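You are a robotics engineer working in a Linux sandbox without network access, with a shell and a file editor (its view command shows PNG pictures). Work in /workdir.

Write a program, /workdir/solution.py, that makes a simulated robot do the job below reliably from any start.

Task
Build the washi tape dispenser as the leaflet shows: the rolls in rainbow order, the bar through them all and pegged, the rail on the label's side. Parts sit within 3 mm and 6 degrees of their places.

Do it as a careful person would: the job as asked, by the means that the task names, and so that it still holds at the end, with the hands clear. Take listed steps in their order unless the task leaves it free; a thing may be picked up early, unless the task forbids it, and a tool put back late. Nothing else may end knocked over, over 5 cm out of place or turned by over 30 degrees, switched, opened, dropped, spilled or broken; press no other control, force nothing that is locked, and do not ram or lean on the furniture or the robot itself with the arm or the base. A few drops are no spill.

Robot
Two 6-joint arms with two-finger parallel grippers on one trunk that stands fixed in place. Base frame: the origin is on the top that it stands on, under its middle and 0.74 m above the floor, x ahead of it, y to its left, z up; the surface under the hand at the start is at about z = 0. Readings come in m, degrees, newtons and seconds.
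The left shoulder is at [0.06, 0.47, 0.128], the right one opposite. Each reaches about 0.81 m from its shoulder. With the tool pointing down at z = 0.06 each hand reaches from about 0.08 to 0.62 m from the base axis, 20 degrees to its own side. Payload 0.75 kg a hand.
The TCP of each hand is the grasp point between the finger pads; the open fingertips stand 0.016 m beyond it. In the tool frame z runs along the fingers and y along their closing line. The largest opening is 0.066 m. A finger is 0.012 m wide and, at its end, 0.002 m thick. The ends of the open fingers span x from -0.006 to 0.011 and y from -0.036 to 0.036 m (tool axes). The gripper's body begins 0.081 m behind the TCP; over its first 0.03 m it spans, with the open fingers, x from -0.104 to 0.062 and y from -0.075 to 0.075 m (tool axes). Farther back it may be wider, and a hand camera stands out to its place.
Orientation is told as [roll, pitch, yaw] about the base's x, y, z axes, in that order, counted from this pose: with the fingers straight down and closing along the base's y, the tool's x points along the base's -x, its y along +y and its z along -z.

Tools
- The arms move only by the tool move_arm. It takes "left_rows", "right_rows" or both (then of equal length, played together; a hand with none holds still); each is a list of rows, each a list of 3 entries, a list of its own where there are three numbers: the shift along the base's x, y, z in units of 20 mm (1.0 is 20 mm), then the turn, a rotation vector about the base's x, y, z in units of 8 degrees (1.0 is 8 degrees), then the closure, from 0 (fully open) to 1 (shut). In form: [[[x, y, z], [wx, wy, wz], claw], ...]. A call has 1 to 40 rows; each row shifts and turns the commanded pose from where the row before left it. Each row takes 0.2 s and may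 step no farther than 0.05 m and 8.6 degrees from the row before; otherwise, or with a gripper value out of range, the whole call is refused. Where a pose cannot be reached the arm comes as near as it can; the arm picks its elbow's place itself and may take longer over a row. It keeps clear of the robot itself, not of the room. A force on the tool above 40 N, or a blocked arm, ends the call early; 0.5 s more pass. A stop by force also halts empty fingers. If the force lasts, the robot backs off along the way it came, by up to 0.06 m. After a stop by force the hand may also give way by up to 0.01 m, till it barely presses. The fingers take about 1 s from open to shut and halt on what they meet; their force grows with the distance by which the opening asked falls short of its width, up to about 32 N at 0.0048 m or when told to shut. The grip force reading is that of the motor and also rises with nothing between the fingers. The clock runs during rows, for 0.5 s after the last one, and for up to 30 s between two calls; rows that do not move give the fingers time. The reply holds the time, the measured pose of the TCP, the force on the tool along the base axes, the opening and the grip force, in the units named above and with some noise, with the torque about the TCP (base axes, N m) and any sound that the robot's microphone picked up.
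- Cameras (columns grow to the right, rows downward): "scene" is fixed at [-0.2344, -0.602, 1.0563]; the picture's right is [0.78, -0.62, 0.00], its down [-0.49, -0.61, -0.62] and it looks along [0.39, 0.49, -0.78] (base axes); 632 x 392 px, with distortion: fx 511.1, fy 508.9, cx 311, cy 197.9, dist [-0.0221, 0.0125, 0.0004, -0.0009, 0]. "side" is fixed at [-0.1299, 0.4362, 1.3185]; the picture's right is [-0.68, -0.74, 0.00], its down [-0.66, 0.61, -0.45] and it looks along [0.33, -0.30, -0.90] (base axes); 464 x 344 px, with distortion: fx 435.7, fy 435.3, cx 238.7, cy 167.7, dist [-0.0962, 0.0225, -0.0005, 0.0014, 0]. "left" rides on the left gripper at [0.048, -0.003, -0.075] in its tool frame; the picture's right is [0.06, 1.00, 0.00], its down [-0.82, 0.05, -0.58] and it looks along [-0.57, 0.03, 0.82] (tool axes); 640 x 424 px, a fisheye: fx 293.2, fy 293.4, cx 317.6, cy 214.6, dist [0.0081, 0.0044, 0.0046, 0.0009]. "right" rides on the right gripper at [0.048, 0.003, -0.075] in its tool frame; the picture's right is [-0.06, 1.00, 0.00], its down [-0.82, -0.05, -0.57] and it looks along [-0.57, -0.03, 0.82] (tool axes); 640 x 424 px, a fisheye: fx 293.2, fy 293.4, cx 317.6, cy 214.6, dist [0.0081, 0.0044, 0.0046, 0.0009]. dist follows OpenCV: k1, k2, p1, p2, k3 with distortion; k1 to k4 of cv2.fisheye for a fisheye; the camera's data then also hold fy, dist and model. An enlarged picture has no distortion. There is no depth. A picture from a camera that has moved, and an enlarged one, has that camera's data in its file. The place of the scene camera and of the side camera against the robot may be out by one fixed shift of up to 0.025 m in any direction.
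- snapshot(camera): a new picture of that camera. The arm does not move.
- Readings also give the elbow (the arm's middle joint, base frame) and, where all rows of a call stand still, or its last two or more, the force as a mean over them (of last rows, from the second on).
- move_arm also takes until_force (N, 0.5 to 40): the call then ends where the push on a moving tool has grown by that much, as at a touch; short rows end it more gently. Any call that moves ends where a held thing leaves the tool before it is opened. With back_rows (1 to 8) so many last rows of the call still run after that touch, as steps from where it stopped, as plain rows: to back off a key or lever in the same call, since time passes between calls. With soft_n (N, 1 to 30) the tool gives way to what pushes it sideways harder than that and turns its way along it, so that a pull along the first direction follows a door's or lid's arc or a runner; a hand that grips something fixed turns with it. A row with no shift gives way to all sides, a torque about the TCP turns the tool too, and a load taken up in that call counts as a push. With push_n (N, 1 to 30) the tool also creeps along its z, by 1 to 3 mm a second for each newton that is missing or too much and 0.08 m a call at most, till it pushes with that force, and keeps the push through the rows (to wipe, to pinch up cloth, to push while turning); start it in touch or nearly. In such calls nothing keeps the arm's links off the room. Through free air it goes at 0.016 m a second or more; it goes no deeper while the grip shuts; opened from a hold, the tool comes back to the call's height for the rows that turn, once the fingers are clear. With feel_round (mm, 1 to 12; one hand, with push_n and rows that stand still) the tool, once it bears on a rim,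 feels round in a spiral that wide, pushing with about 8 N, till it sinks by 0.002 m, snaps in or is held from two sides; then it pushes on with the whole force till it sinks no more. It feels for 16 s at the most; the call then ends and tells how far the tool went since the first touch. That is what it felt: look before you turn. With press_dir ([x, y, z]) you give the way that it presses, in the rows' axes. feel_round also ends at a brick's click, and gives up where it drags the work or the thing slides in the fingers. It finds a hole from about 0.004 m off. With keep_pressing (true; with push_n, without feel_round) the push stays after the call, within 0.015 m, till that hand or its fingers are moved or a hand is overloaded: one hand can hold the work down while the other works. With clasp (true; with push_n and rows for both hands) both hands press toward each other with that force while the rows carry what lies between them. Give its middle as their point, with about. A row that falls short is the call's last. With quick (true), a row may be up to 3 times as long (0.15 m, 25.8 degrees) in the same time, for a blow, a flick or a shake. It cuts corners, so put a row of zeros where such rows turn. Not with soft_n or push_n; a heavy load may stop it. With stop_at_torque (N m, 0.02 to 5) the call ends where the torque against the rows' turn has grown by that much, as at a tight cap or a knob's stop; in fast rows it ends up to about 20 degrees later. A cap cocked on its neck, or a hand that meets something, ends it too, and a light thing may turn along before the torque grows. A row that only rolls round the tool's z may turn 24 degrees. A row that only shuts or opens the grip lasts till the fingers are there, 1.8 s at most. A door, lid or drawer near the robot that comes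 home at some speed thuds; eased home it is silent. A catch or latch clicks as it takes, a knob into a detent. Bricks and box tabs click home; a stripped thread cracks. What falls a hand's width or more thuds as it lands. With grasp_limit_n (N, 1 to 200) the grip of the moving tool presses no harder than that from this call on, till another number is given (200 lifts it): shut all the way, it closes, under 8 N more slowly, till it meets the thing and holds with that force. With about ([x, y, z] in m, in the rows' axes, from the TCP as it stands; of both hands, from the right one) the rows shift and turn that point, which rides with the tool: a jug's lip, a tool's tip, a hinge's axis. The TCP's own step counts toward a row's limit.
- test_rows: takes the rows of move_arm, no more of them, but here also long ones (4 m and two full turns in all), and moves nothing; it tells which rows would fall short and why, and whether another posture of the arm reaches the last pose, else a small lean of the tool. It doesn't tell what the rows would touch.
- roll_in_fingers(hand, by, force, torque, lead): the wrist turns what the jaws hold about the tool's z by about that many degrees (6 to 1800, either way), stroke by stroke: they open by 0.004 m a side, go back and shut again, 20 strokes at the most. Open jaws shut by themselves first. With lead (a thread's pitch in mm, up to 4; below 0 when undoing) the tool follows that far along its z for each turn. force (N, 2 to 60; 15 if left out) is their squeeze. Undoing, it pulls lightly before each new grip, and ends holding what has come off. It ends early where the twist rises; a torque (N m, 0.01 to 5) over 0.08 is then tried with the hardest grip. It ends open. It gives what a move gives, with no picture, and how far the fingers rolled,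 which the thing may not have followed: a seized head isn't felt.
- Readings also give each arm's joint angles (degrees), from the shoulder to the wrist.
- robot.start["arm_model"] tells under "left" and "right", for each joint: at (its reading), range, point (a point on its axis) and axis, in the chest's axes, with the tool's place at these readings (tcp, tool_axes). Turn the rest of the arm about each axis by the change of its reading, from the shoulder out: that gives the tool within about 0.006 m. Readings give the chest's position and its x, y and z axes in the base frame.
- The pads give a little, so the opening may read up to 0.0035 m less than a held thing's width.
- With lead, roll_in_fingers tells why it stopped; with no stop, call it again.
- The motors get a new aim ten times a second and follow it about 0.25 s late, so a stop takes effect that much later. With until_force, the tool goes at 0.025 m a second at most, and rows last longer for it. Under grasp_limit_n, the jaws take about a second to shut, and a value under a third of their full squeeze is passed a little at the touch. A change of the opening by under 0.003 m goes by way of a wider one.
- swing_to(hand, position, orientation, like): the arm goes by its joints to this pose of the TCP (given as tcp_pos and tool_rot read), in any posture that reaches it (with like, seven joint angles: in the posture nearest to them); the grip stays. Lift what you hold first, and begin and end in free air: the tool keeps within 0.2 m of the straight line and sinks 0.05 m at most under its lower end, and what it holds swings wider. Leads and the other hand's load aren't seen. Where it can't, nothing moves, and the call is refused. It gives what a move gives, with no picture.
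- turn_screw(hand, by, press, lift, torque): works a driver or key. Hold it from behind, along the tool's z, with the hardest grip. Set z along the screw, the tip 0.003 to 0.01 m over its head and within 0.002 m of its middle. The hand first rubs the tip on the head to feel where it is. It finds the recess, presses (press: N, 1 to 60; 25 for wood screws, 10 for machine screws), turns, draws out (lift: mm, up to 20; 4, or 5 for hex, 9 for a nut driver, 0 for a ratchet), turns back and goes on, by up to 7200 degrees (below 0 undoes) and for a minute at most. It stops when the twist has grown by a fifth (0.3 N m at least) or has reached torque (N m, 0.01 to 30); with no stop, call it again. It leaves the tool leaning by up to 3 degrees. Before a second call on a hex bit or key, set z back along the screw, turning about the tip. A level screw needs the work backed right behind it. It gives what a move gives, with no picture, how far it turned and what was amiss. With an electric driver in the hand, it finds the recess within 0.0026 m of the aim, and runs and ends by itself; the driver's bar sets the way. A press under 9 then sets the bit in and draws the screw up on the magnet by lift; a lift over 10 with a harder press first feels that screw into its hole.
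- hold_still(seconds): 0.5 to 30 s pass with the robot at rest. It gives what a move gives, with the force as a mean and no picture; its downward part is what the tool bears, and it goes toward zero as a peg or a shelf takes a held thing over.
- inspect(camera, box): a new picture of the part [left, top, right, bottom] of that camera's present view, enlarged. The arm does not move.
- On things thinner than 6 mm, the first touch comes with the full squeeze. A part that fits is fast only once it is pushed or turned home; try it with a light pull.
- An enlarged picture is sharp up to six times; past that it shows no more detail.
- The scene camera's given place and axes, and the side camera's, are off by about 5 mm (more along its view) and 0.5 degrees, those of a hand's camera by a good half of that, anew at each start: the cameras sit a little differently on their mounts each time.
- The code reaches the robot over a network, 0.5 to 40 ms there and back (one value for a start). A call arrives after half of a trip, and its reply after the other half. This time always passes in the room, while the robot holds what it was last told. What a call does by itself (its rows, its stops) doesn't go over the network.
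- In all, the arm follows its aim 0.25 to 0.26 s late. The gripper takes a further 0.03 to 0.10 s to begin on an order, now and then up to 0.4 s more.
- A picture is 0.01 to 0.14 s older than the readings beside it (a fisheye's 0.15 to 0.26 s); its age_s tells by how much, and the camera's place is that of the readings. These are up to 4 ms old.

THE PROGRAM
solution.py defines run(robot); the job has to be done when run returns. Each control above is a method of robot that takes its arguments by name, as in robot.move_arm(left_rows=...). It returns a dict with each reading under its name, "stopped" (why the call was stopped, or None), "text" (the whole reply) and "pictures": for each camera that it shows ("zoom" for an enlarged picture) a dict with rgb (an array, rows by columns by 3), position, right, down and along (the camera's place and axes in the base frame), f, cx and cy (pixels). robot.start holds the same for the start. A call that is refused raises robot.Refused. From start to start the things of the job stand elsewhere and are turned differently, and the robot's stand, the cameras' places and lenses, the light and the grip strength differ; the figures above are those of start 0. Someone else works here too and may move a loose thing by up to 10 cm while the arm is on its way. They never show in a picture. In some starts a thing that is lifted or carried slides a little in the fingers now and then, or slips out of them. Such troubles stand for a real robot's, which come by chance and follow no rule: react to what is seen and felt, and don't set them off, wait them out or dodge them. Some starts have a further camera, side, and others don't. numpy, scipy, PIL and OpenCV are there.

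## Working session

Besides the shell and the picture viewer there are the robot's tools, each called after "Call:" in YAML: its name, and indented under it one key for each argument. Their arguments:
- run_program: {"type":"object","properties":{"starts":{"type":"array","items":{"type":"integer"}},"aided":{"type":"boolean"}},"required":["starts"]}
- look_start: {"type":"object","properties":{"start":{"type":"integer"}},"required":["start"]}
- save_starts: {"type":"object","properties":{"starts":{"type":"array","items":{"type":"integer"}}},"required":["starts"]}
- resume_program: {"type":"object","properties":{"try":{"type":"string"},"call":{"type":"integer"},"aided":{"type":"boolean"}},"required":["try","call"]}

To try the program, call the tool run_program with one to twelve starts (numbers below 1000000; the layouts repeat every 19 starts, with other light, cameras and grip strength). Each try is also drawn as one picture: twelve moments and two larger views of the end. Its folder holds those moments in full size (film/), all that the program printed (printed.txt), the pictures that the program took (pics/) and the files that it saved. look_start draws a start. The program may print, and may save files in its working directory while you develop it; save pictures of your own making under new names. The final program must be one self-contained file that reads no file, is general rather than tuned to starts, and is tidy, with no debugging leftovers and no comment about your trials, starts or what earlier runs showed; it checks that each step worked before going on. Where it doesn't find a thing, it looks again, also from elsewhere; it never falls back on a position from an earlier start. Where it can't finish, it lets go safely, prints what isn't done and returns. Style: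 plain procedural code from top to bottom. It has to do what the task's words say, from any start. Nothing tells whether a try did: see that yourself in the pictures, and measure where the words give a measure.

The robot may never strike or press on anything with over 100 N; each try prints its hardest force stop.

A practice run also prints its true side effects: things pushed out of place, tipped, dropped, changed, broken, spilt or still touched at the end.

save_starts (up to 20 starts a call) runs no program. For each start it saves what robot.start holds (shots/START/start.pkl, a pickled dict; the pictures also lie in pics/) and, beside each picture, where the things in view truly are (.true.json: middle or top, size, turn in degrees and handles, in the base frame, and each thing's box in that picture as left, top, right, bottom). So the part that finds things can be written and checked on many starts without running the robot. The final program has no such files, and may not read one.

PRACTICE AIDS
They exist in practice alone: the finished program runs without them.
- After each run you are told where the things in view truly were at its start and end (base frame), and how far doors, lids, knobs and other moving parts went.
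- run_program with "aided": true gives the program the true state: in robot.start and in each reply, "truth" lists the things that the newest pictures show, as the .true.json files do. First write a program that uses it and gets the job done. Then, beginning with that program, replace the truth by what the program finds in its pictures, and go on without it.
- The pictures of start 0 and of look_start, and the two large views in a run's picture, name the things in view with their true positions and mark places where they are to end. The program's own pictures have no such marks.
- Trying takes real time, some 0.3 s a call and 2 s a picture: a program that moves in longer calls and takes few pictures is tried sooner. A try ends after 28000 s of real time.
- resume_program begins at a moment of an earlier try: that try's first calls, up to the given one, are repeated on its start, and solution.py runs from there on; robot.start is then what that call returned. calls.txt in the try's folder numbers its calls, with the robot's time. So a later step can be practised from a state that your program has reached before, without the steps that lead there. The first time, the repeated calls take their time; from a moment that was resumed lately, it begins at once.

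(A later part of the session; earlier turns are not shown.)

Call:
run_program:
  starts: [292,293,294,295,296,297,298,299,300,301,302,303]

```text
start 292: the program ran to its end; ended at 1257 s after 1006 calls; force stops 0; side effects: none; picture: runs/042_start292/film.png
truly, at the start (base frame, m): dispenser base middle [0.377, -0.155, 0.015], turned -82.0 degrees; dotted tape roll middle [0.254, 0.253, 0.029], turned 179.0 degrees; dotted tape roll middle [0.257, 0.403, 0.029], turned 179.0 degrees; dotted tape roll middle [0.253, 0.153, 0.029], turned 179.0 degrees; dotted tape roll middle [0.255, 0.303, 0.029], turned 179.0 degrees; dotted tape roll middle [0.254, 0.203, 0.029], turned 179.0 degrees; dotted tape roll middle [0.256, 0.353, 0.029], turned 179.0 degrees; end cheek middle [0.406, 0.283, 0.035], turned -108.0 degrees; lock peg middle [0.169, 0.224, 0.006], turned -116.0 degrees; end cheek middle [0.389, 0.23, 0.035], turned -108.0 degrees; lock peg middle [0.387, 0.419, 0.006], turned -48.0 degrees; spindle bar middle [0.14, -0.249, 0.018], turned -63.0 degrees; notched rail middle [0.187, -0.225, 0.016], turned -63.0 degrees; parts holder middle [0.383, 0.211, 0.011], turned -108.0 degrees; leaflet middle [0.6, -0.013, 0.133], turned -79.0 degrees; roll holder middle [0.254, 0.278, 0.007], turned -91.0 degrees
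truly, at the end (base frame, m): dispenser base middle [0.377, -0.155, 0.015], turned -82.0 degrees; dotted tape roll middle [0.37, -0.107, 0.033], turned 8.0 degrees; dotted tape roll middle [0.373, -0.126, 0.033], turned -171.0 degrees; dotted tape roll middle [0.375, -0.145, 0.033], turned -172.0 degrees; dotted tape roll middle [0.377, -0.165, 0.033], turned -172.0 degrees; dotted tape roll middle [0.38, -0.184, 0.033], turned -172.0 degrees; dotted tape roll middle [0.384, -0.203, 0.033], turned 8.0 degrees; end cheek middle [0.368, -0.089, 0.037], turned -82.0 degrees; lock peg middle [0.368, -0.076, 0.041], turned -71.0 degrees; end cheek middle [0.385, -0.221, 0.037], turned -82.0 degrees; lock peg middle [0.386, -0.234, 0.041], turned -71.0 degrees; spindle bar middle [0.377, -0.155, 0.038], turned -83.0 degrees; notched rail middle [0.355, -0.158, 0.063], turned 98.0 degrees; roll holder middle [0.255, 0.278, 0.007], turned -91.0 degrees; bar rest middle [0.163, -0.238, 0.007], turned -63.0 degrees; parts holder middle [0.383, 0.213, 0.011], turned -108.0 degrees
The dispenser is built.

start 293: the program ran to its end; ended at 954 s after 765 calls; force stops 0; side effects: none; picture: runs/042_start293/film.png
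truly, at the start (base frame, m): dispenser base middle [0.144, -0.093, 0.015], turned -179.0 degrees; dotted tape roll middle [0.113, 0.101, 0.029], turned 171.0 degrees; dotted tape roll middle [0.137, 0.249, 0.029], turned 171.0 degrees; dotted tape roll middle [0.097, 0.002, 0.029], turned 171.0 degrees; dotted tape roll middle [0.121, 0.15, 0.029], turned 171.0 degrees; dotted tape roll middle [0.105, 0.051, 0.029], turned 171.0 degrees; dotted tape roll middle [0.129, 0.199, 0.029], turned 171.0 degrees; end cheek middle [0.418, 0.162, 0.035], turned -101.0 degrees; lock peg middle [0.288, 0.416, 0.006], turned -88.0 degrees; end cheek middle [0.408, 0.108, 0.035], turned -101.0 degrees; lock peg middle [0.199, 0.273, 0.006], turned 47.0 degrees; spindle bar middle [0.298, -0.152, 0.018], turned -118.0 degrees; notched rail middle [0.343, -0.176, 0.016], turned -118.0 degrees; bar rest middle [0.32, -0.164, 0.007], turned -118.0 degrees; parts holder middle [0.404, 0.089, 0.011], turned -101.0 degrees; roll holder middle [0.116, 0.125, 0.007], turned -99.0 degrees
truly, at the end (base frame, m): dispenser base middle [0.144, -0.108, 0.015], turned -178.0 degrees; dotted tape roll middle [0.193, -0.108, 0.033], turned 92.0 degrees; dotted tape roll middle [0.173, -0.106, 0.033], turned -88.0 degrees; dotted tape roll middle [0.154, -0.107, 0.033], turned 92.0 degrees; dotted tape roll middle [0.135, -0.109, 0.033], turned 92.0 degrees; dotted tape roll middle [0.116, -0.108, 0.033], turned -88.0 degrees; dotted tape roll middle [0.096, -0.109, 0.033], turned -88.0 degrees; end cheek middle [0.078, -0.111, 0.037], turned -178.0 degrees; lock peg middle [0.223, -0.105, 0.041], turned 12.0 degrees; end cheek middle [0.21, -0.106, 0.037], turned -178.0 degrees; lock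 peg middle [0.066, -0.111, 0.041], turned -167.0 degrees; spindle bar middle [0.144, -0.108, 0.038], turned 2.0 degrees; notched rail middle [0.144, -0.085, 0.063], turned -178.0 degrees; bar rest middle [0.321, -0.164, 0.007], turned -118.0 degrees; roll holder middle [0.117, 0.125, 0.007], turned -99.0 degrees
The dispenser is built.

start 294: the program ran to its end; ended at 1096 s after 844 calls; force stops 0; side effects: none; picture: runs/042_start294/film.png
truly, at the start (base frame, m): dispenser base middle [0.432, -0.29, 0.015], turned -106.0 degrees; dotted tape roll middle [0.246, 0.064, 0.029], turned 179.0 degrees; dotted tape roll middle [0.249, 0.214, 0.029], turned 179.0 degrees; dotted tape roll middle [0.244, -0.036, 0.029], turned 179.0 degrees; dotted tape roll middle [0.247, 0.114, 0.029], turned 179.0 degrees; dotted tape roll middle [0.245, 0.014, 0.029], turned 179.0 degrees; dotted tape roll middle [0.248, 0.164, 0.029], turned 179.0 degrees; end cheek middle [0.356, 0.177, 0.035], turned -95.0 degrees; lock peg middle [0.113, 0.003, 0.006], turned 98.0 degrees; end cheek middle [0.351, 0.122, 0.035], turned -95.0 degrees; lock peg middle [0.318, -0.237, 0.006], turned -156.0 degrees; spindle bar middle [0.171, -0.261, 0.018], turned -115.0 degrees; notched rail middle [0.218, -0.283, 0.016], turned -115.0 degrees; roll holder middle [0.246, 0.089, 0.007], turned -91.0 degrees; parts holder middle [0.35, 0.102, 0.011], turned -95.0 degrees; bar rest middle [0.195, -0.272, 0.007], turned -115.0 degrees
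truly, at the end (base frame, m): dispenser base middle [0.433, -0.289, 0.015], turned -106.0 degrees; dotted tape roll middle [0.447, -0.244, 0.033], turned 164.0 degrees; dotted tape roll middle [0.442, -0.262, 0.033], turned -16.0 degrees; dotted tape roll middle [0.435, -0.28, 0.033], turned -16.0 degrees; dotted tape roll middle [0.43, -0.299, 0.033], turned 164.0 degrees; dotted tape roll middle [0.426, -0.317, 0.033], turned 164.0 degrees; dotted tape roll middle [0.419, -0.335, 0.033], turned -16.0 degrees; end cheek middle [0.415, -0.352, 0.037], turned -106.0 degrees; lock peg middle [0.41, -0.366, 0.041], turned 85.0 degrees; end cheek middle [0.453, -0.226, 0.037], turned -106.0 degrees; lock peg middle [0.455, -0.215, 0.041], turned -4.0 degrees; spindle bar middle [0.433, -0.29, 0.038], turned -106.0 degrees; notched rail middle [0.413, -0.282, 0.063], turned -106.0 degrees; bar rest middle [0.195, -0.272, 0.007], turned -116.0 degrees; parts holder middle [0.35, 0.103, 0.011], turned -95.0 degrees; roll holder middle [0.246, 0.089, 0.007], turned -91.0 degrees
The dispenser is built.

start 295: the program ran to its end; ended at 1133 s after 852 calls; force stops 0; side effects: none; picture: runs/042_start295/film.png
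truly, at the start (base frame, m): dispenser base middle [0.126, -0.153, 0.015], turned 109.0 degrees; dotted tape roll middle [0.218, 0.157, 0.029], turned 170.0 degrees; dotted tape roll middle [0.245, 0.305, 0.029], turned 170.0 degrees; dotted tape roll middle [0.201, 0.058, 0.029], turned 170.0 degrees; dotted tape roll middle [0.227, 0.206, 0.029], turned 170.0 degrees; dotted tape roll middle [0.21, 0.108, 0.029], turned 170.0 degrees; dotted tape roll middle [0.236, 0.255, 0.029], turned 170.0 degrees; end cheek middle [0.405, 0.253, 0.035], turned -90.0 degrees; lock peg middle [0.389, -0.052, 0.006], turned -142.0 degrees; end cheek middle [0.404, 0.198, 0.035], turned -90.0 degrees; lock peg middle [0.515, 0.178, 0.006], turned 173.0 degrees; spindle bar middle [0.261, -0.282, 0.018], turned -122.0 degrees; notched rail middle [0.305, -0.309, 0.016], turned -122.0 degrees; leaflet middle [0.539, -0.211, 0.133], turned -98.0 degrees; parts holder middle [0.404, 0.178, 0.011], turned -90.0 degrees; bar rest middle [0.283, -0.295, 0.007], turned -122.0 degrees
truly, at the end (base frame, m): dispenser base middle [0.127, -0.153, 0.015], turned 109.0 degrees; dotted tape roll middle [0.141, -0.198, 0.033], turned 19.0 degrees; dotted tape roll middle [0.137, -0.18, 0.033], turned -161.0 degrees; dotted tape roll middle [0.131, -0.161, 0.033], turned -161.0 degrees; dotted tape roll middle [0.122, -0.144, 0.033], turned 19.0 degrees; dotted tape roll middle [0.117, -0.125, 0.033], turned -161.0 degrees; dotted tape roll middle [0.11, -0.107, 0.033], turned 21.0 degrees; end cheek middle [0.105, -0.09, 0.037], turned 109.0 degrees; lock peg middle [0.099, -0.077, 0.041], turned 121.0 degrees; end cheek middle [0.149, -0.214, 0.037], turned 109.0 degrees; lock peg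 middle [0.152, -0.226, 0.041], turned -60.0 degrees; spindle bar middle [0.126, -0.151, 0.038], turned 110.0 degrees; notched rail middle [0.148, -0.144, 0.063], turned -71.0 degrees; bar rest middle [0.283, -0.295, 0.007], turned -122.0 degrees; roll holder middle [0.223, 0.182, 0.007], turned -100.0 degrees; parts holder middle [0.404, 0.178, 0.011], turned -90.0 degrees
stopped in row 7 (right hand): the held thing left the tool
The dispenser is built.

start 296: the program ran to its end; ended at 1163 s after 861 calls; force stops 0; side effects: none; picture: runs/042_start296/film.png
truly, at the start (base frame, m): dispenser base middle [0.418, -0.256, 0.015], turned -69.0 degrees; dotted tape roll middle [0.154, 0.188, 0.029], turned 165.0 degrees; dotted tape roll middle [0.192, 0.333, 0.029], turned 165.0 degrees; dotted tape roll middle [0.129, 0.091, 0.029], turned 165.0 degrees; dotted tape roll middle [0.167, 0.236, 0.029], turned 165.0 degrees; dotted tape roll middle [0.142, 0.139, 0.029], turned 165.0 degrees; dotted tape roll middle [0.179, 0.285, 0.029], turned 165.0 degrees; end cheek middle [0.359, 0.368, 0.035], turned -89.0 degrees; lock peg middle [0.438, 0.004, 0.006], turned -115.0 degrees; end cheek middle [0.36, 0.313, 0.035], turned -89.0 degrees; lock peg middle [0.425, 0.117, 0.006], turned 175.0 degrees; spindle bar middle [0.15, -0.175, 0.018], turned -85.0 degrees; notched rail middle [0.201, -0.171, 0.016], turned -85.0 degrees; parts holder middle [0.361, 0.293, 0.011], turned -89.0 degrees; bar rest middle [0.175, -0.173, 0.007], turned -85.0 degrees; roll holder middle [0.16, 0.212, 0.007], turned -105.0 degrees
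truly, at the end (base frame, m): dispenser base middle [0.419, -0.256, 0.015], turned -70.0 degrees; dotted tape roll middle [0.403, -0.21, 0.033], turned -160.0 degrees; dotted tape roll middle [0.41, -0.228, 0.033], turned -161.0 degrees; dotted tape roll middle [0.417, -0.247, 0.033], turned -160.0 degrees; dotted tape roll middle [0.424, -0.265, 0.033], turned 20.0 degrees; dotted tape roll middle [0.43, -0.282, 0.033], turned -160.0 degrees; dotted tape roll middle [0.437, -0.3, 0.033], turned 20.0 degrees; end cheek middle [0.396, -0.194, 0.037], turned -70.0 degrees; lock peg middle [0.391, -0.184, 0.041], turned -57.0 degrees; end cheek middle [0.443, -0.318, 0.037], turned -70.0 degrees; lock peg middle [0.449, -0.331, 0.041], turned -56.0 degrees; spindle bar middle [0.42, -0.257, 0.038], turned -69.0 degrees; notched rail middle [0.399, -0.264, 0.063], turned 111.0 degrees; parts holder middle [0.361, 0.293, 0.011], turned -89.0 degrees; roll holder middle [0.161, 0.212, 0.007], turned -104.0 degrees; bar rest middle [0.175, -0.173, 0.007], turned -85.0 degrees
The dispenser is built.

start 297: the program ran to its end; ended at 1191 s after 903 calls; force stops 0; side effects: none; picture: runs/042_start297/film.png
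truly, at the start (base frame, m): dispenser base middle [0.23, -0.048, 0.015], turned -8.0 degrees; dotted tape roll middle [0.225, 0.16, 0.029], turned -178.0 degrees; dotted tape roll middle [0.22, 0.31, 0.029], turned -178.0 degrees; dotted tape roll middle [0.228, 0.06, 0.029], turned -178.0 degrees; dotted tape roll middle [0.224, 0.21, 0.029], turned -178.0 degrees; dotted tape roll middle [0.227, 0.11, 0.029], turned -178.0 degrees; dotted tape roll middle [0.222, 0.26, 0.029], turned -178.0 degrees; end cheek middle [0.483, 0.204, 0.035], turned -94.0 degrees; lock peg middle [0.397, 0.187, 0.006], turned 4.0 degrees; end cheek middle [0.479, 0.149, 0.035], turned -94.0 degrees; lock peg middle [0.331, -0.317, 0.006], turned 94.0 degrees; spindle bar middle [0.237, -0.253, 0.018], turned -81.0 degrees; notched rail middle [0.288, -0.246, 0.016], turned -81.0 degrees; roll holder middle [0.223, 0.185, 0.007], turned -88.0 degrees; parts holder middle [0.478, 0.129, 0.011], turned -94.0 degrees; leaflet middle [0.525, -0.235, 0.133], turned -91.0 degrees
truly, at the end (base frame, m): dispenser base middle [0.228, -0.083, 0.015], turned 17.0 degrees; dotted tape roll middle [0.182, -0.096, 0.033], turned -73.0 degrees; dotted tape roll middle [0.201, -0.093, 0.033], turned -73.0 degrees; dotted tape roll middle [0.218, -0.085, 0.033], turned -73.0 degrees; dotted tape roll middle [0.238, -0.082, 0.033], turned 107.0 degrees; dotted tape roll middle [0.255, -0.075, 0.033], turned 106.0 degrees; dotted tape roll middle [0.274, -0.07, 0.033], turned -75.0 degrees; end cheek middle [0.291, -0.064, 0.037], turned 17.0 degrees; lock peg middle [0.154, -0.106, 0.041], turned -152.0 degrees; end cheek middle [0.165, -0.102, 0.037], turned 17.0 degrees; lock peg middle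 [0.304, -0.06, 0.041], turned -44.0 degrees; spindle bar middle [0.229, -0.083, 0.038], turned -163.0 degrees; notched rail middle [0.235, -0.104, 0.063], turned 17.0 degrees; bar rest middle [0.261, -0.25, 0.007], turned -81.0 degrees; roll holder middle [0.224, 0.185, 0.007], turned -88.0 degrees; leaflet middle [0.525, -0.235, 0.133], turned -91.0 degrees
The dispenser is built.

start 298: the program ran to its end; ended at 1011 s after 784 calls; force stops 0; side effects: none; picture: runs/042_start298/film.png
truly, at the start (base frame, m): dispenser base middle [0.208, -0.013, 0.015], turned 169.0 degrees; dotted tape roll middle [0.162, 0.201, 0.029], turned -163.0 degrees; dotted tape roll middle [0.118, 0.344, 0.029], turned -163.0 degrees; dotted tape roll middle [0.191, 0.105, 0.029], turned -163.0 degrees; dotted tape roll middle [0.148, 0.249, 0.029], turned -163.0 degrees; dotted tape roll middle [0.177, 0.153, 0.029], turned -163.0 degrees; dotted tape roll middle [0.133, 0.297, 0.029], turned -163.0 degrees; end cheek middle [0.372, 0.296, 0.035], turned -117.0 degrees; lock peg middle [0.317, 0.008, 0.006], turned 64.0 degrees; end cheek middle [0.347, 0.247, 0.035], turned -117.0 degrees; lock peg middle [0.225, -0.111, 0.006], turned 26.0 degrees; spindle bar middle [0.099, -0.301, 0.018], turned -55.0 degrees; notched rail middle [0.142, -0.271, 0.016], turned -55.0 degrees; parts holder middle [0.338, 0.229, 0.011], turned -117.0 degrees; leaflet middle [0.561, 0.018, 0.133], turned -81.0 degrees; roll holder middle [0.154, 0.225, 0.007], turned -73.0 degrees
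truly, at the end (base frame, m): dispenser base middle [0.193, -0.009, 0.015], turned 150.0 degrees; dotted tape roll middle [0.234, -0.034, 0.033], turned 60.0 degrees; dotted tape roll middle [0.218, -0.024, 0.033], turned 60.0 degrees; dotted tape roll middle [0.202, -0.013, 0.033], turned -120.0 degrees; dotted tape roll middle [0.185, -0.005, 0.033], turned 60.0 degrees; dotted tape roll middle [0.169, 0.006, 0.033], turned -120.0 degrees; dotted tape roll middle [0.152, 0.016, 0.033], turned -120.0 degrees; end cheek middle [0.25, -0.042, 0.037], turned 150.0 degrees; lock peg middle [0.261, -0.05, 0.041], turned 104.0 degrees; end cheek middle [0.136, 0.023, 0.037], turned 150.0 degrees; lock peg middle [0.124, 0.029, 0.041], turned 160.0 degrees; spindle bar middle [0.193, -0.01, 0.038], turned 150.0 degrees; notched rail middle [0.204, 0.01, 0.063], turned 150.0 degrees; bar rest middle [0.121, -0.286, 0.007], turned -54.0 degrees; parts holder middle [0.34, 0.232, 0.011], turned -116.0 degrees; roll holder middle [0.155, 0.225, 0.007], turned -73.0 degrees
The dispenser is built.

start 299: the program ran to its end; ended at 1252 s after 937 calls; force stops 0; side effects: none; picture: runs/042_start299/film.png
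truly, at the start (base frame, m): dispenser base middle [0.391, -0.175, 0.015], turned 85.0 degrees; dotted tape roll middle [0.153, 0.174, 0.029], turned 165.0 degrees; dotted tape roll middle [0.19, 0.32, 0.029], turned 165.0 degrees; dotted tape roll middle [0.127, 0.078, 0.029], turned 165.0 degrees; dotted tape roll middle [0.165, 0.223, 0.029], turned 165.0 degrees; dotted tape roll middle [0.14, 0.126, 0.029], turned 165.0 degrees; dotted tape roll middle [0.178, 0.271, 0.029], turned 165.0 degrees; end cheek middle [0.35, 0.252, 0.035], turned -60.0 degrees; lock peg middle [0.493, 0.277, 0.006], turned 177.0 degrees; end cheek middle [0.378, 0.205, 0.035], turned -60.0 degrees; lock peg middle [0.284, 0.504, 0.006], turned 62.0 degrees; spindle bar middle [0.15, -0.164, 0.018], turned -91.0 degrees; notched rail middle [0.202, -0.164, 0.016], turned -91.0 degrees; parts holder middle [0.388, 0.188, 0.011], turned -60.0 degrees; roll holder middle [0.158, 0.199, 0.007], turned -105.0 degrees; bar rest middle [0.176, -0.164, 0.007], turned -91.0 degrees
truly, at the end (base frame, m): dispenser base middle [0.394, -0.169, 0.015], turned 86.0 degrees; dotted tape roll middle [0.391, -0.217, 0.033], turned -4.0 degrees; dotted tape roll middle [0.392, -0.198, 0.033], turned 176.0 degrees; dotted tape roll middle [0.393, -0.178, 0.033], turned -4.0 degrees; dotted tape roll middle [0.394, -0.159, 0.033], turned -5.0 degrees; dotted tape roll middle [0.396, -0.14, 0.033], turned -4.0 degrees; dotted tape roll middle [0.398, -0.12, 0.033], turned 175.0 degrees; end cheek middle [0.399, -0.103, 0.037], turned 86.0 degrees; lock peg middle [0.387, -0.248, 0.041], turned -15.0 degrees; end cheek middle [0.389, -0.235, 0.037], turned 86.0 degrees; lock peg middle [0.401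, -0.09, 0.041], turned -83.0 degrees; spindle bar middle [0.394, -0.169, 0.038], turned -95.0 degrees; notched rail middle [0.417, -0.17, 0.063], turned -94.0 degrees; roll holder middle [0.159, 0.198, 0.007], turned -104.0 degrees; parts holder middle [0.388, 0.187, 0.011], turned -60.0 degrees; bar rest middle [0.176, -0.164, 0.007], turned -91.0 degrees
the first peg is not where it was
The dispenser is built.

start 300: the program ran to its end; ended at 1125 s after 890 calls; force stops 0; side effects: none; picture: runs/042_start300/film.png
truly, at the start (base frame, m): dispenser base middle [0.341, -0.254, 0.015], turned -119.0 degrees; dotted tape roll middle [0.241, 0.1, 0.029], turned -172.0 degrees; dotted tape roll middle [0.221, 0.249, 0.029], turned -172.0 degrees; dotted tape roll middle [0.254, 0.001, 0.029], turned -172.0 degrees; dotted tape roll middle [0.234, 0.15, 0.029], turned -172.0 degrees; dotted tape roll middle [0.248, 0.05, 0.029], turned -172.0 degrees; dotted tape roll middle [0.227, 0.199, 0.029], turned -172.0 degrees; end cheek middle [0.411, 0.182, 0.035], turned -76.0 degrees; lock peg middle [0.113, 0.1, 0.006], turned 112.0 degrees; end cheek middle [0.424, 0.128, 0.035], turned -76.0 degrees; lock peg middle [0.346, 0.219, 0.006], turned -4.0 degrees; spindle bar middle [0.057, -0.286, 0.018], turned -114.0 degrees; notched rail middle [0.105, -0.307, 0.016], turned -114.0 degrees; parts holder middle [0.429, 0.109, 0.011], turned -76.0 degrees; leaflet middle [0.587, -0.24, 0.133], turned -91.0 degrees; roll holder middle [0.236, 0.125, 0.007], turned -82.0 degrees
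truly, at the end (base frame, m): dispenser base middle [0.369, -0.23, 0.015], turned -118.0 degrees; dotted tape roll middle [0.391, -0.187, 0.033], turned 152.0 degrees; dotted tape roll middle [0.383, -0.205, 0.033], turned -28.0 degrees; dotted tape roll middle [0.373, -0.222, 0.033], turned 152.0 degrees; dotted tape roll middle [0.365, -0.24, 0.033], turned 152.0 degrees; dotted tape roll middle [0.356, -0.257, 0.033], turned 152.0 degrees; dotted tape roll middle [0.346, -0.273, 0.033], turned -28.0 degrees; end cheek middle [0.4, -0.172, 0.037], turned -118.0 degrees; lock peg middle [0.333, -0.302, 0.041], turned -105.0 degrees; end cheek middle [0.339, -0.289, 0.037], turned -118.0 degrees; lock peg middle [0.406, -0.162, 0.041], turned 77.0 degrees; spindle bar middle [0.369, -0.231, 0.038], turned -118.0 degrees; notched rail middle [0.349, -0.22, 0.063], turned 63.0 degrees; bar rest middle [0.081, -0.296, 0.007], turned -114.0 degrees; roll holder middle [0.237, 0.125, 0.007], turned -82.0 degrees; leaflet middle [0.587, -0.24, 0.133], turned -91.0 degrees
The dispenser is built.

start 301: the program ran to its end; ended at 976 s after 772 calls; force stops 0; side effects: none; picture: runs/042_start301/film.png
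truly, at the start (base frame, m): dispenser base middle [0.176, 0.01, 0.015], turned 50.0 degrees; dotted tape roll middle [0.235, 0.252, 0.029], turned 28.0 degrees; dotted tape roll middle [0.203, 0.338, 0.03], turned -152.0 degrees; dotted tape roll middle [0.279, 0.159, 0.029], turned 24.0 degrees; dotted tape roll middle [0.222, 0.276, 0.022], turned 97.0 degrees; dotted tape roll middle [0.268, 0.186, 0.022], turned 79.0 degrees; dotted tape roll middle [0.205, 0.312, 0.027], turned 74.0 degrees; end cheek middle [0.408, 0.251, 0.035], turned -120.0 degrees; lock peg middle [0.244, -0.115, 0.014], turned 37.0 degrees; end cheek middle [0.38, 0.204, 0.035], turned -120.0 degrees; lock peg middle [0.3, -0.094, 0.014], turned -8.0 degrees; spindle bar middle [0.088, -0.19, 0.018], turned -119.0 degrees; notched rail middle [0.134, -0.215, 0.016], turned -119.0 degrees; parts holder middle [0.371, 0.186, 0.011], turned -120.0 degrees; roll holder middle [0.223, 0.277, 0.007], turned -65.0 degrees; leaflet middle [0.596, -0.092, 0.133], turned -86.0 degrees
truly, at the end (base frame, m): dispenser base middle [0.176, 0.01, 0.015], turned 50.0 degrees; dotted tape roll middle [0.146, -0.028, 0.033], turned 140.0 degrees; dotted tape roll middle [0.158, -0.012, 0.033], turned 140.0 degrees; dotted tape roll middle [0.171, 0.002, 0.033], turned 140.0 degrees; dotted tape roll middle [0.182, 0.016, 0.033], turned 140.0 degrees; dotted tape roll middle [0.195, 0.031, 0.033], turned 140.0 degrees; dotted tape roll middle [0.207, 0.046, 0.033], turned 140.0 degrees; end cheek middle [0.133, -0.04, 0.037], turned 50.0 degrees; lock peg middle [0.124, -0.049, 0.041], turned -76.0 degrees; end cheek middle [0.218, 0.061, 0.037], turned 50.0 degrees; lock peg middle [0.228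, 0.071, 0.041], turned -28.0 degrees; spindle bar middle [0.176, 0.01, 0.038], turned -130.0 degrees; notched rail middle [0.193, -0.003, 0.063], turned -130.0 degrees; roll holder middle [0.221, 0.276, 0.007], turned -65.0 degrees; parts holder middle [0.372, 0.186, 0.011], turned -120.0 degrees; bar rest middle [0.111, -0.203, 0.007], turned -119.0 degrees
The dispenser is built.

start 302: the program ran to its end; ended at 945 s after 716 calls; force stops 0; side effects: none; picture: runs/042_start302/film.png
truly, at the start (base frame, m): dispenser base middle [0.187, -0.088, 0.015], turned -158.0 degrees; dotted tape roll middle [0.281, 0.199, 0.029], turned 158.0 degrees; dotted tape roll middle [0.338, 0.338, 0.029], turned 158.0 degrees; dotted tape roll middle [0.243, 0.107, 0.029], turned 158.0 degrees; dotted tape roll middle [0.3, 0.245, 0.029], turned 158.0 degrees; dotted tape roll middle [0.262, 0.153, 0.029], turned 158.0 degrees; dotted tape roll middle [0.319, 0.292, 0.029], turned 158.0 degrees; end cheek middle [0.517, 0.263, 0.035], turned -121.0 degrees; lock peg middle [0.038, 0.253, 0.006], turned 47.0 degrees; end cheek middle [0.489, 0.216, 0.035], turned -121.0 degrees; lock peg middle [0.269, 0.01, 0.006], turned 47.0 degrees; spindle bar middle [0.171, -0.267, 0.018], turned -109.0 degrees; notched rail middle [0.22, -0.284, 0.016], turned -109.0 degrees; roll holder middle [0.29, 0.223, 0.007], turned -112.0 degrees; parts holder middle [0.479, 0.198, 0.011], turned -121.0 degrees; bar rest middle [0.196, -0.275, 0.007], turned -109.0 degrees
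truly, at the end (base frame, m): dispenser base middle [0.187, -0.087, 0.015], turned -158.0 degrees; dotted tape roll middle [0.232, -0.07, 0.033], turned 112.0 degrees; dotted tape roll middle [0.213, -0.075, 0.033], turned -68.0 degrees; dotted tape roll middle [0.196, -0.084, 0.033], turned 112.0 degrees; dotted tape roll middle [0.179, -0.091, 0.033], turned 112.0 degrees; dotted tape roll middle [0.16, -0.097, 0.033], turned -68.0 degrees; dotted tape roll middle [0.143, -0.106, 0.033], turned 112.0 degrees; end cheek middle [0.126, -0.111, 0.037], turned -158.0 degrees; lock peg middle [0.115, -0.116, 0.041], turned -147.0 degrees; end cheek middle [0.248, -0.061, 0.037], turned -158.0 degrees; lock peg middle [0.261, -0.055, 0.041], turned 34.0 degrees; spindle bar middle [0.188, -0.086, 0.038], turned 22.0 degrees; notched rail middle [0.178, -0.065, 0.063], turned -158.0 degrees; bar rest middle [0.195, -0.275, 0.007], turned -109.0 degrees; roll holder middle [0.29, 0.222, 0.007], turned -112.0 degrees; parts holder middle [0.479, 0.198, 0.011], turned -121.0 degrees
The dispenser is built.

start 303: the program ran to its end; ended at 1016 s after 799 calls; force stops 0; side effects: none; picture: runs/042_start303/film.png
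truly, at the start (base frame, m): dispenser base middle [0.322, -0.129, 0.015], turned -90.0 degrees; dotted tape roll middle [0.257, 0.12, 0.029], turned 177.0 degrees; dotted tape roll middle [0.265, 0.269, 0.029], turned 177.0 degrees; dotted tape roll middle [0.251, 0.02, 0.029], turned 177.0 degrees; dotted tape roll middle [0.26, 0.169, 0.029], turned 177.0 degrees; dotted tape roll middle [0.254, 0.07, 0.029], turned 177.0 degrees; dotted tape roll middle [0.262, 0.219, 0.029], turned 177.0 degrees; end cheek middle [0.382, 0.213, 0.035], turned -95.0 degrees; lock peg middle [0.378, 0.0, 0.006], turned 21.0 degrees; end cheek middle [0.378, 0.159, 0.035], turned -95.0 degrees; lock peg middle [0.139, 0.088, 0.006], turned 16.0 degrees; spindle bar middle [0.118, -0.247, 0.018], turned -98.0 degrees; notched rail middle [0.17, -0.254, 0.016], turned -98.0 degrees; parts holder middle [0.376, 0.139, 0.011], turned -95.0 degrees; roll holder middle [0.257, 0.145, 0.007], turned -93.0 degrees; bar rest middle [0.144, -0.251, 0.007], turned -98.0 degrees
truly, at the end (base frame, m): dispenser base middle [0.322, -0.129, 0.015], turned -90.0 degrees; dotted tape roll middle [0.321, -0.081, 0.033], turned -180.0 degrees; dotted tape roll middle [0.321, -0.099, 0.033], turned 0.0 degrees; dotted tape roll middle [0.321, -0.119, 0.033], turned -179.0 degrees; dotted tape roll middle [0.322, -0.138, 0.033], turned 0.0 degrees; dotted tape roll middle [0.323, -0.158, 0.033], turned 179.0 degrees; dotted tape roll middle [0.323, -0.177, 0.033], turned -180.0 degrees; end cheek middle [0.322, -0.195, 0.037], turned -90.0 degrees; lock peg middle [0.32, -0.051, 0.041], turned 102.0 degrees; end cheek middle [0.321, -0.063, 0.037], turned -90.0 degrees; lock peg middle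 [0.321, -0.209, 0.041], turned 100.0 degrees; spindle bar middle [0.321, -0.13, 0.038], turned -90.0 degrees; notched rail middle [0.299, -0.128, 0.063], turned 90.0 degrees; bar rest middle [0.144, -0.251, 0.007], turned -98.0 degrees; roll holder middle [0.257, 0.144, 0.007], turned -93.0 degrees; parts holder middle [0.376, 0.14, 0.011], turned -95.0 degrees
The dispenser is built.
```

```bash
cd /workdir && ls runs/042_start292 runs/042_start292/film && cat > chk42.py <<'E'
import numpy as np
# base; six rolls (red..violet); cheek, peg, cheek, peg; bar; rail  -- x y z yaw as reported at the end of each try
D={292:"377 -155 15 -82;370 -107 33 8;373 -126 33 -171;375 -145 33 -172;377 -165 33 -172;380 -184 33 -172;384 -203 33 8;368 -89 37 -82;368 -76 41 0;385 -221 37 -82;386 -234 41 0;377 -155 38 -83;355 -158 63 98",
293:"144 -108 15 -178;193 -108 33 92;173 -106 33 -88;154 -107 33 92;135 -109 33 92;116 -108 33 -88;96 -109 33 -88;78 -111 37 -178;223 -105 41 0;210 -106 37 -178;66 -111 41 0;144 -108 38 2;144 -85 63 -178",
294:"433 -289 15 -106;447 -244 33 164;442 -262 33 -16;435 -280 33 -16;430 -299 33 164;426 -317 33 164;419 -335 33 -16;415 -352 37 -106;410 -366 41 0;453 -226 37 -106;455 -215 41 0;433 -290 38 -106;413 -282 63 -106",
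295:"127 -153 15 109;141 -198 33 19;137 -180 33 -161;131 -161 33 -161;122 -144 33 19;117 -125 33 -161;110 -107 33 21;105 -90 37 109;99 -77 41 0;149 -214 37 109;152 -226 41 0;126 -151 38 110;148 -144 63 -71",
296:"419 -256 15 -70;403 -210 33 -160;410 -228 33 -161;417 -247 33 -160;424 -265 33 20;430 -282 33 -160;437 -300 33 20;396 -194 37 -70;391 -184 41 0;443 -318 37 -70;449 -331 41 0;420 -257 38 -69;399 -264 63 111",
297:"228 -83 15 17;182 -96 33 -73;201 -93 33 -73;218 -85 33 -73;238 -82 33 107;255 -75 33 106;274 -70 33 -75;291 -64 37 17;154 -106 41 0;165 -102 37 17;304 -60 41 0;229 -83 38 -163;235 -104 63 17",
298:"193 -9 15 150;234 -34 33 60;218 -24 33 60;202 -13 33 -120;185 -5 33 60;169 6 33 -120;152 16 33 -120;250 -42 37 150;261 -50 41 0;136 23 37 150;124 29 41 0;193 -10 38 150;204 10 63 150",
299:"394 -169 15 86;391 -217 33 -4;392 -198 33 176;393 -178 33 -4;394 -159 33 -5;396 -140 33 -4;398 -120 33 175;399 -103 37 86;387 -248 41 0;389 -235 37 86;401 -90 41 0;394 -169 38 -95;417 -170 63 -94",
300:"369 -230 15 -118;391 -187 33 152;383 -205 33 -28;373 -222 33 152;365 -240 33 152;356 -257 33 152;346 -273 33 -28;400 -172 37 -118;333 -302 41 0;339 -289 37 -118;406 -162 41 0;369 -231 38 -118;349 -220 63 63",
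301:"176 10 15 50;146 -28 33 140;158 -12 33 140;171 2 33 140;182 16 33 140;195 31 33 140;207 46 33 140;133 -40 37 50;124 -49 41 0;218 61 37 50;228 71 41 0;176 10 38 -130;193 -3 63 -130",
302:"187 -87 15 -158;232 -70 33 112;213 -75 33 -68;196 -84 33 112;179 -91 33 112;160 -97 33 -68;143 -106 33 112;126 -111 37 -158;115 -116 41 0;248 -61 37 -158;261 -55 41 0;188 -86 38 22;178 -65 63 -158",
303:"322 -129 15 -90;321 -81 33 -180;321 -99 33 0;321 -119 33 -179;322 -138 33 0;323 -158 33 179;323 -177 33 -180;322 -195 37 -90;320 -51 41 0;321 -63 37 -90;321 -209 41 0;321 -130 38 -90;299 -128 63 90"}
for s,t in D.items():
    A=np.array([r.split() for r in t.split(';')],float);b=A[0];a=np.radians(b[3]);R=np.array([[np.cos(a),-np.sin(a)],[np.sin(a),np.cos(a)]])
    P=np.c_[(A[1:,:2]-b[:2])@R,A[1:,2]];sg=np.sign(P[:,0])
    W=[(19.15*(k-2.5),0,33) for k in range(6)]+[(66.2*sg[6],0,37),(79.1*sg[7],0,41),(66.2*sg[8],0,37),(79.1*sg[9],0,41),(0,0,38),(0,-22.6,63)]
    e=np.linalg.norm(P-W,axis=1);ang=np.abs((A[1:,3]-b[3]+45)%90-45);ang[[7,9]]=0
    print(s,'max mm %.1f (part %d)  max deg %.0f'%(e.max(),e.argmax(),ang.max()))
E
./py chk42.py; ./py - <<'E'
from PIL import Image
print(Image.open('runs/042_start292/film.png').size)
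E
```

```text
runs/042_start292:
calls.txt
film
film.png
pics
printed.txt
solution.py

runs/042_start292/film:
00_0s.png
01_66s.png
02_108s.png
03_159s.png
04_235s.png
05_329s.png
06_408s.png
07_565s.png
08_774s.png
09_962s.png
10_1127s.png
11_1257s.png
292 max mm 2.1 (part 7)  max deg 1
293 max mm 2.0 (part 0)  max deg 0
294 max mm 2.0 (part 9)  max deg 0
295 max mm 2.6 (part 7)  max deg 2
296 max mm 3.0 (part 9)  max deg 1
297 max mm 2.0 (part 3)  max deg 2
298 max mm 1.6 (part 9)  max deg 0
299 max mm 1.5 (part 7)  max deg 1
300 max mm 2.4 (part 7)  max deg 1
301 max mm 2.0 (part 7)  max deg 0
302 max mm 2.5 (part 9)  max deg 0
303 max mm 2.3 (part 7)  max deg 1
(1280, 1000)
```

View /workdir/runs/042_start295/film.png

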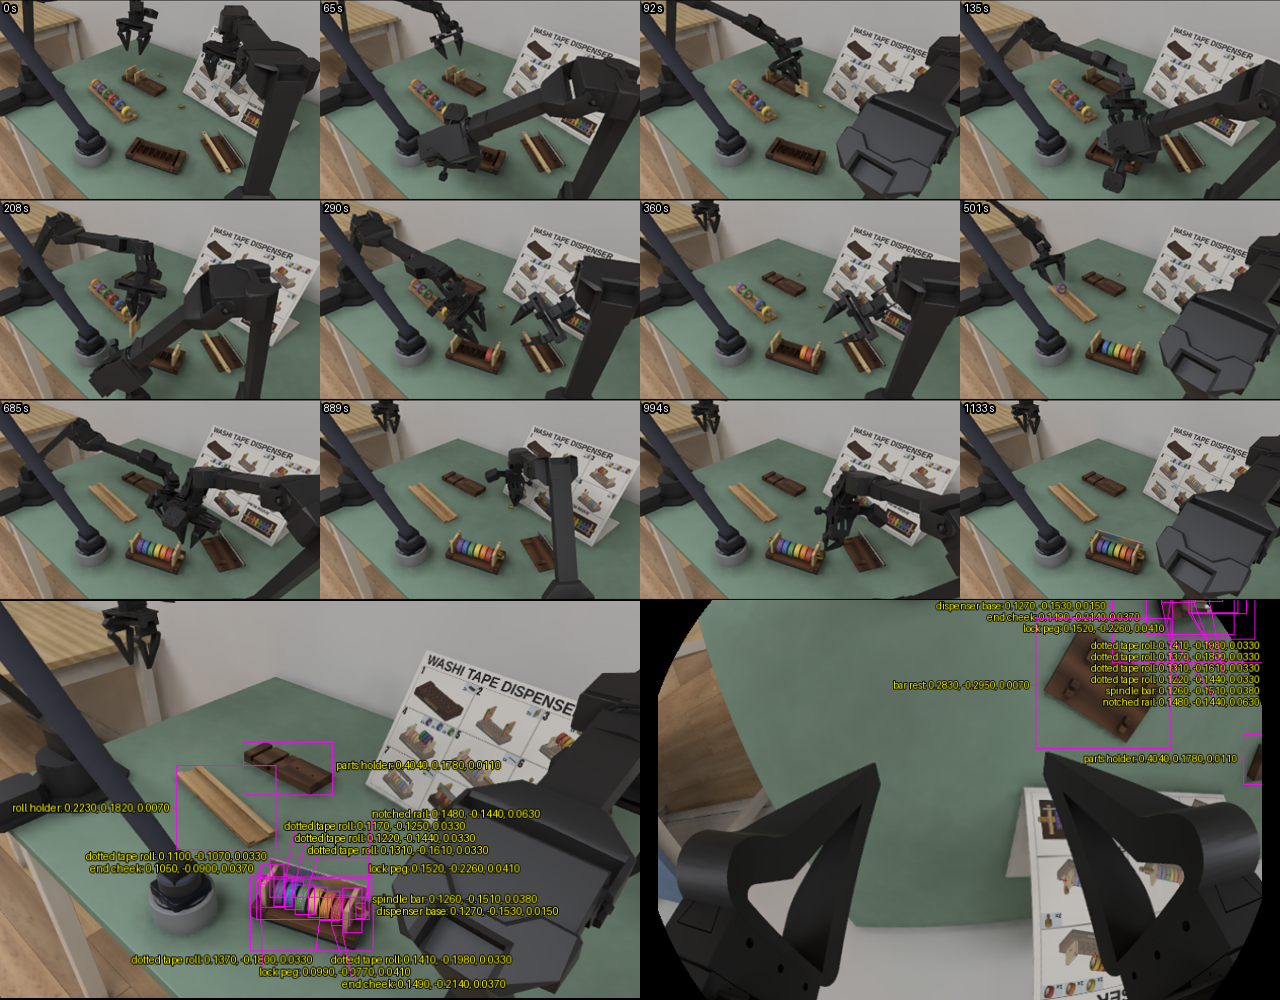

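```bash
cd /workdir && cat > ends.py <<'E'
import sys,glob
from PIL import Image,ImageDraw
ds=sorted(glob.glob('runs/%s_*'%sys.argv[1]));S=300;W=Image.new('RGB',(6*S,((len(ds)+2)//3)*S))
for k,d in enumerate(ds):
    f=sorted(glob.glob(d+'/pics/*_zoom.png'),key=lambda f:int(f.split('/')[-1].split('_')[0]))[-2:]
    for j,g in enumerate(f):
        im=Image.open(g).convert('RGB').resize((S,S),Image.LANCZOS);ImageDraw.Draw(im).text((4,4),d[-3:],fill=(255,255,0));W.paste(im,((k%3*2+j)*S,k//3*S))
W.save('v/a.png')
E
./py ends.py 042; ls runs/042_start292/pics | wc -l; grep -c inspect runs/042_start292/calls.txt
```

```text
698
345
```

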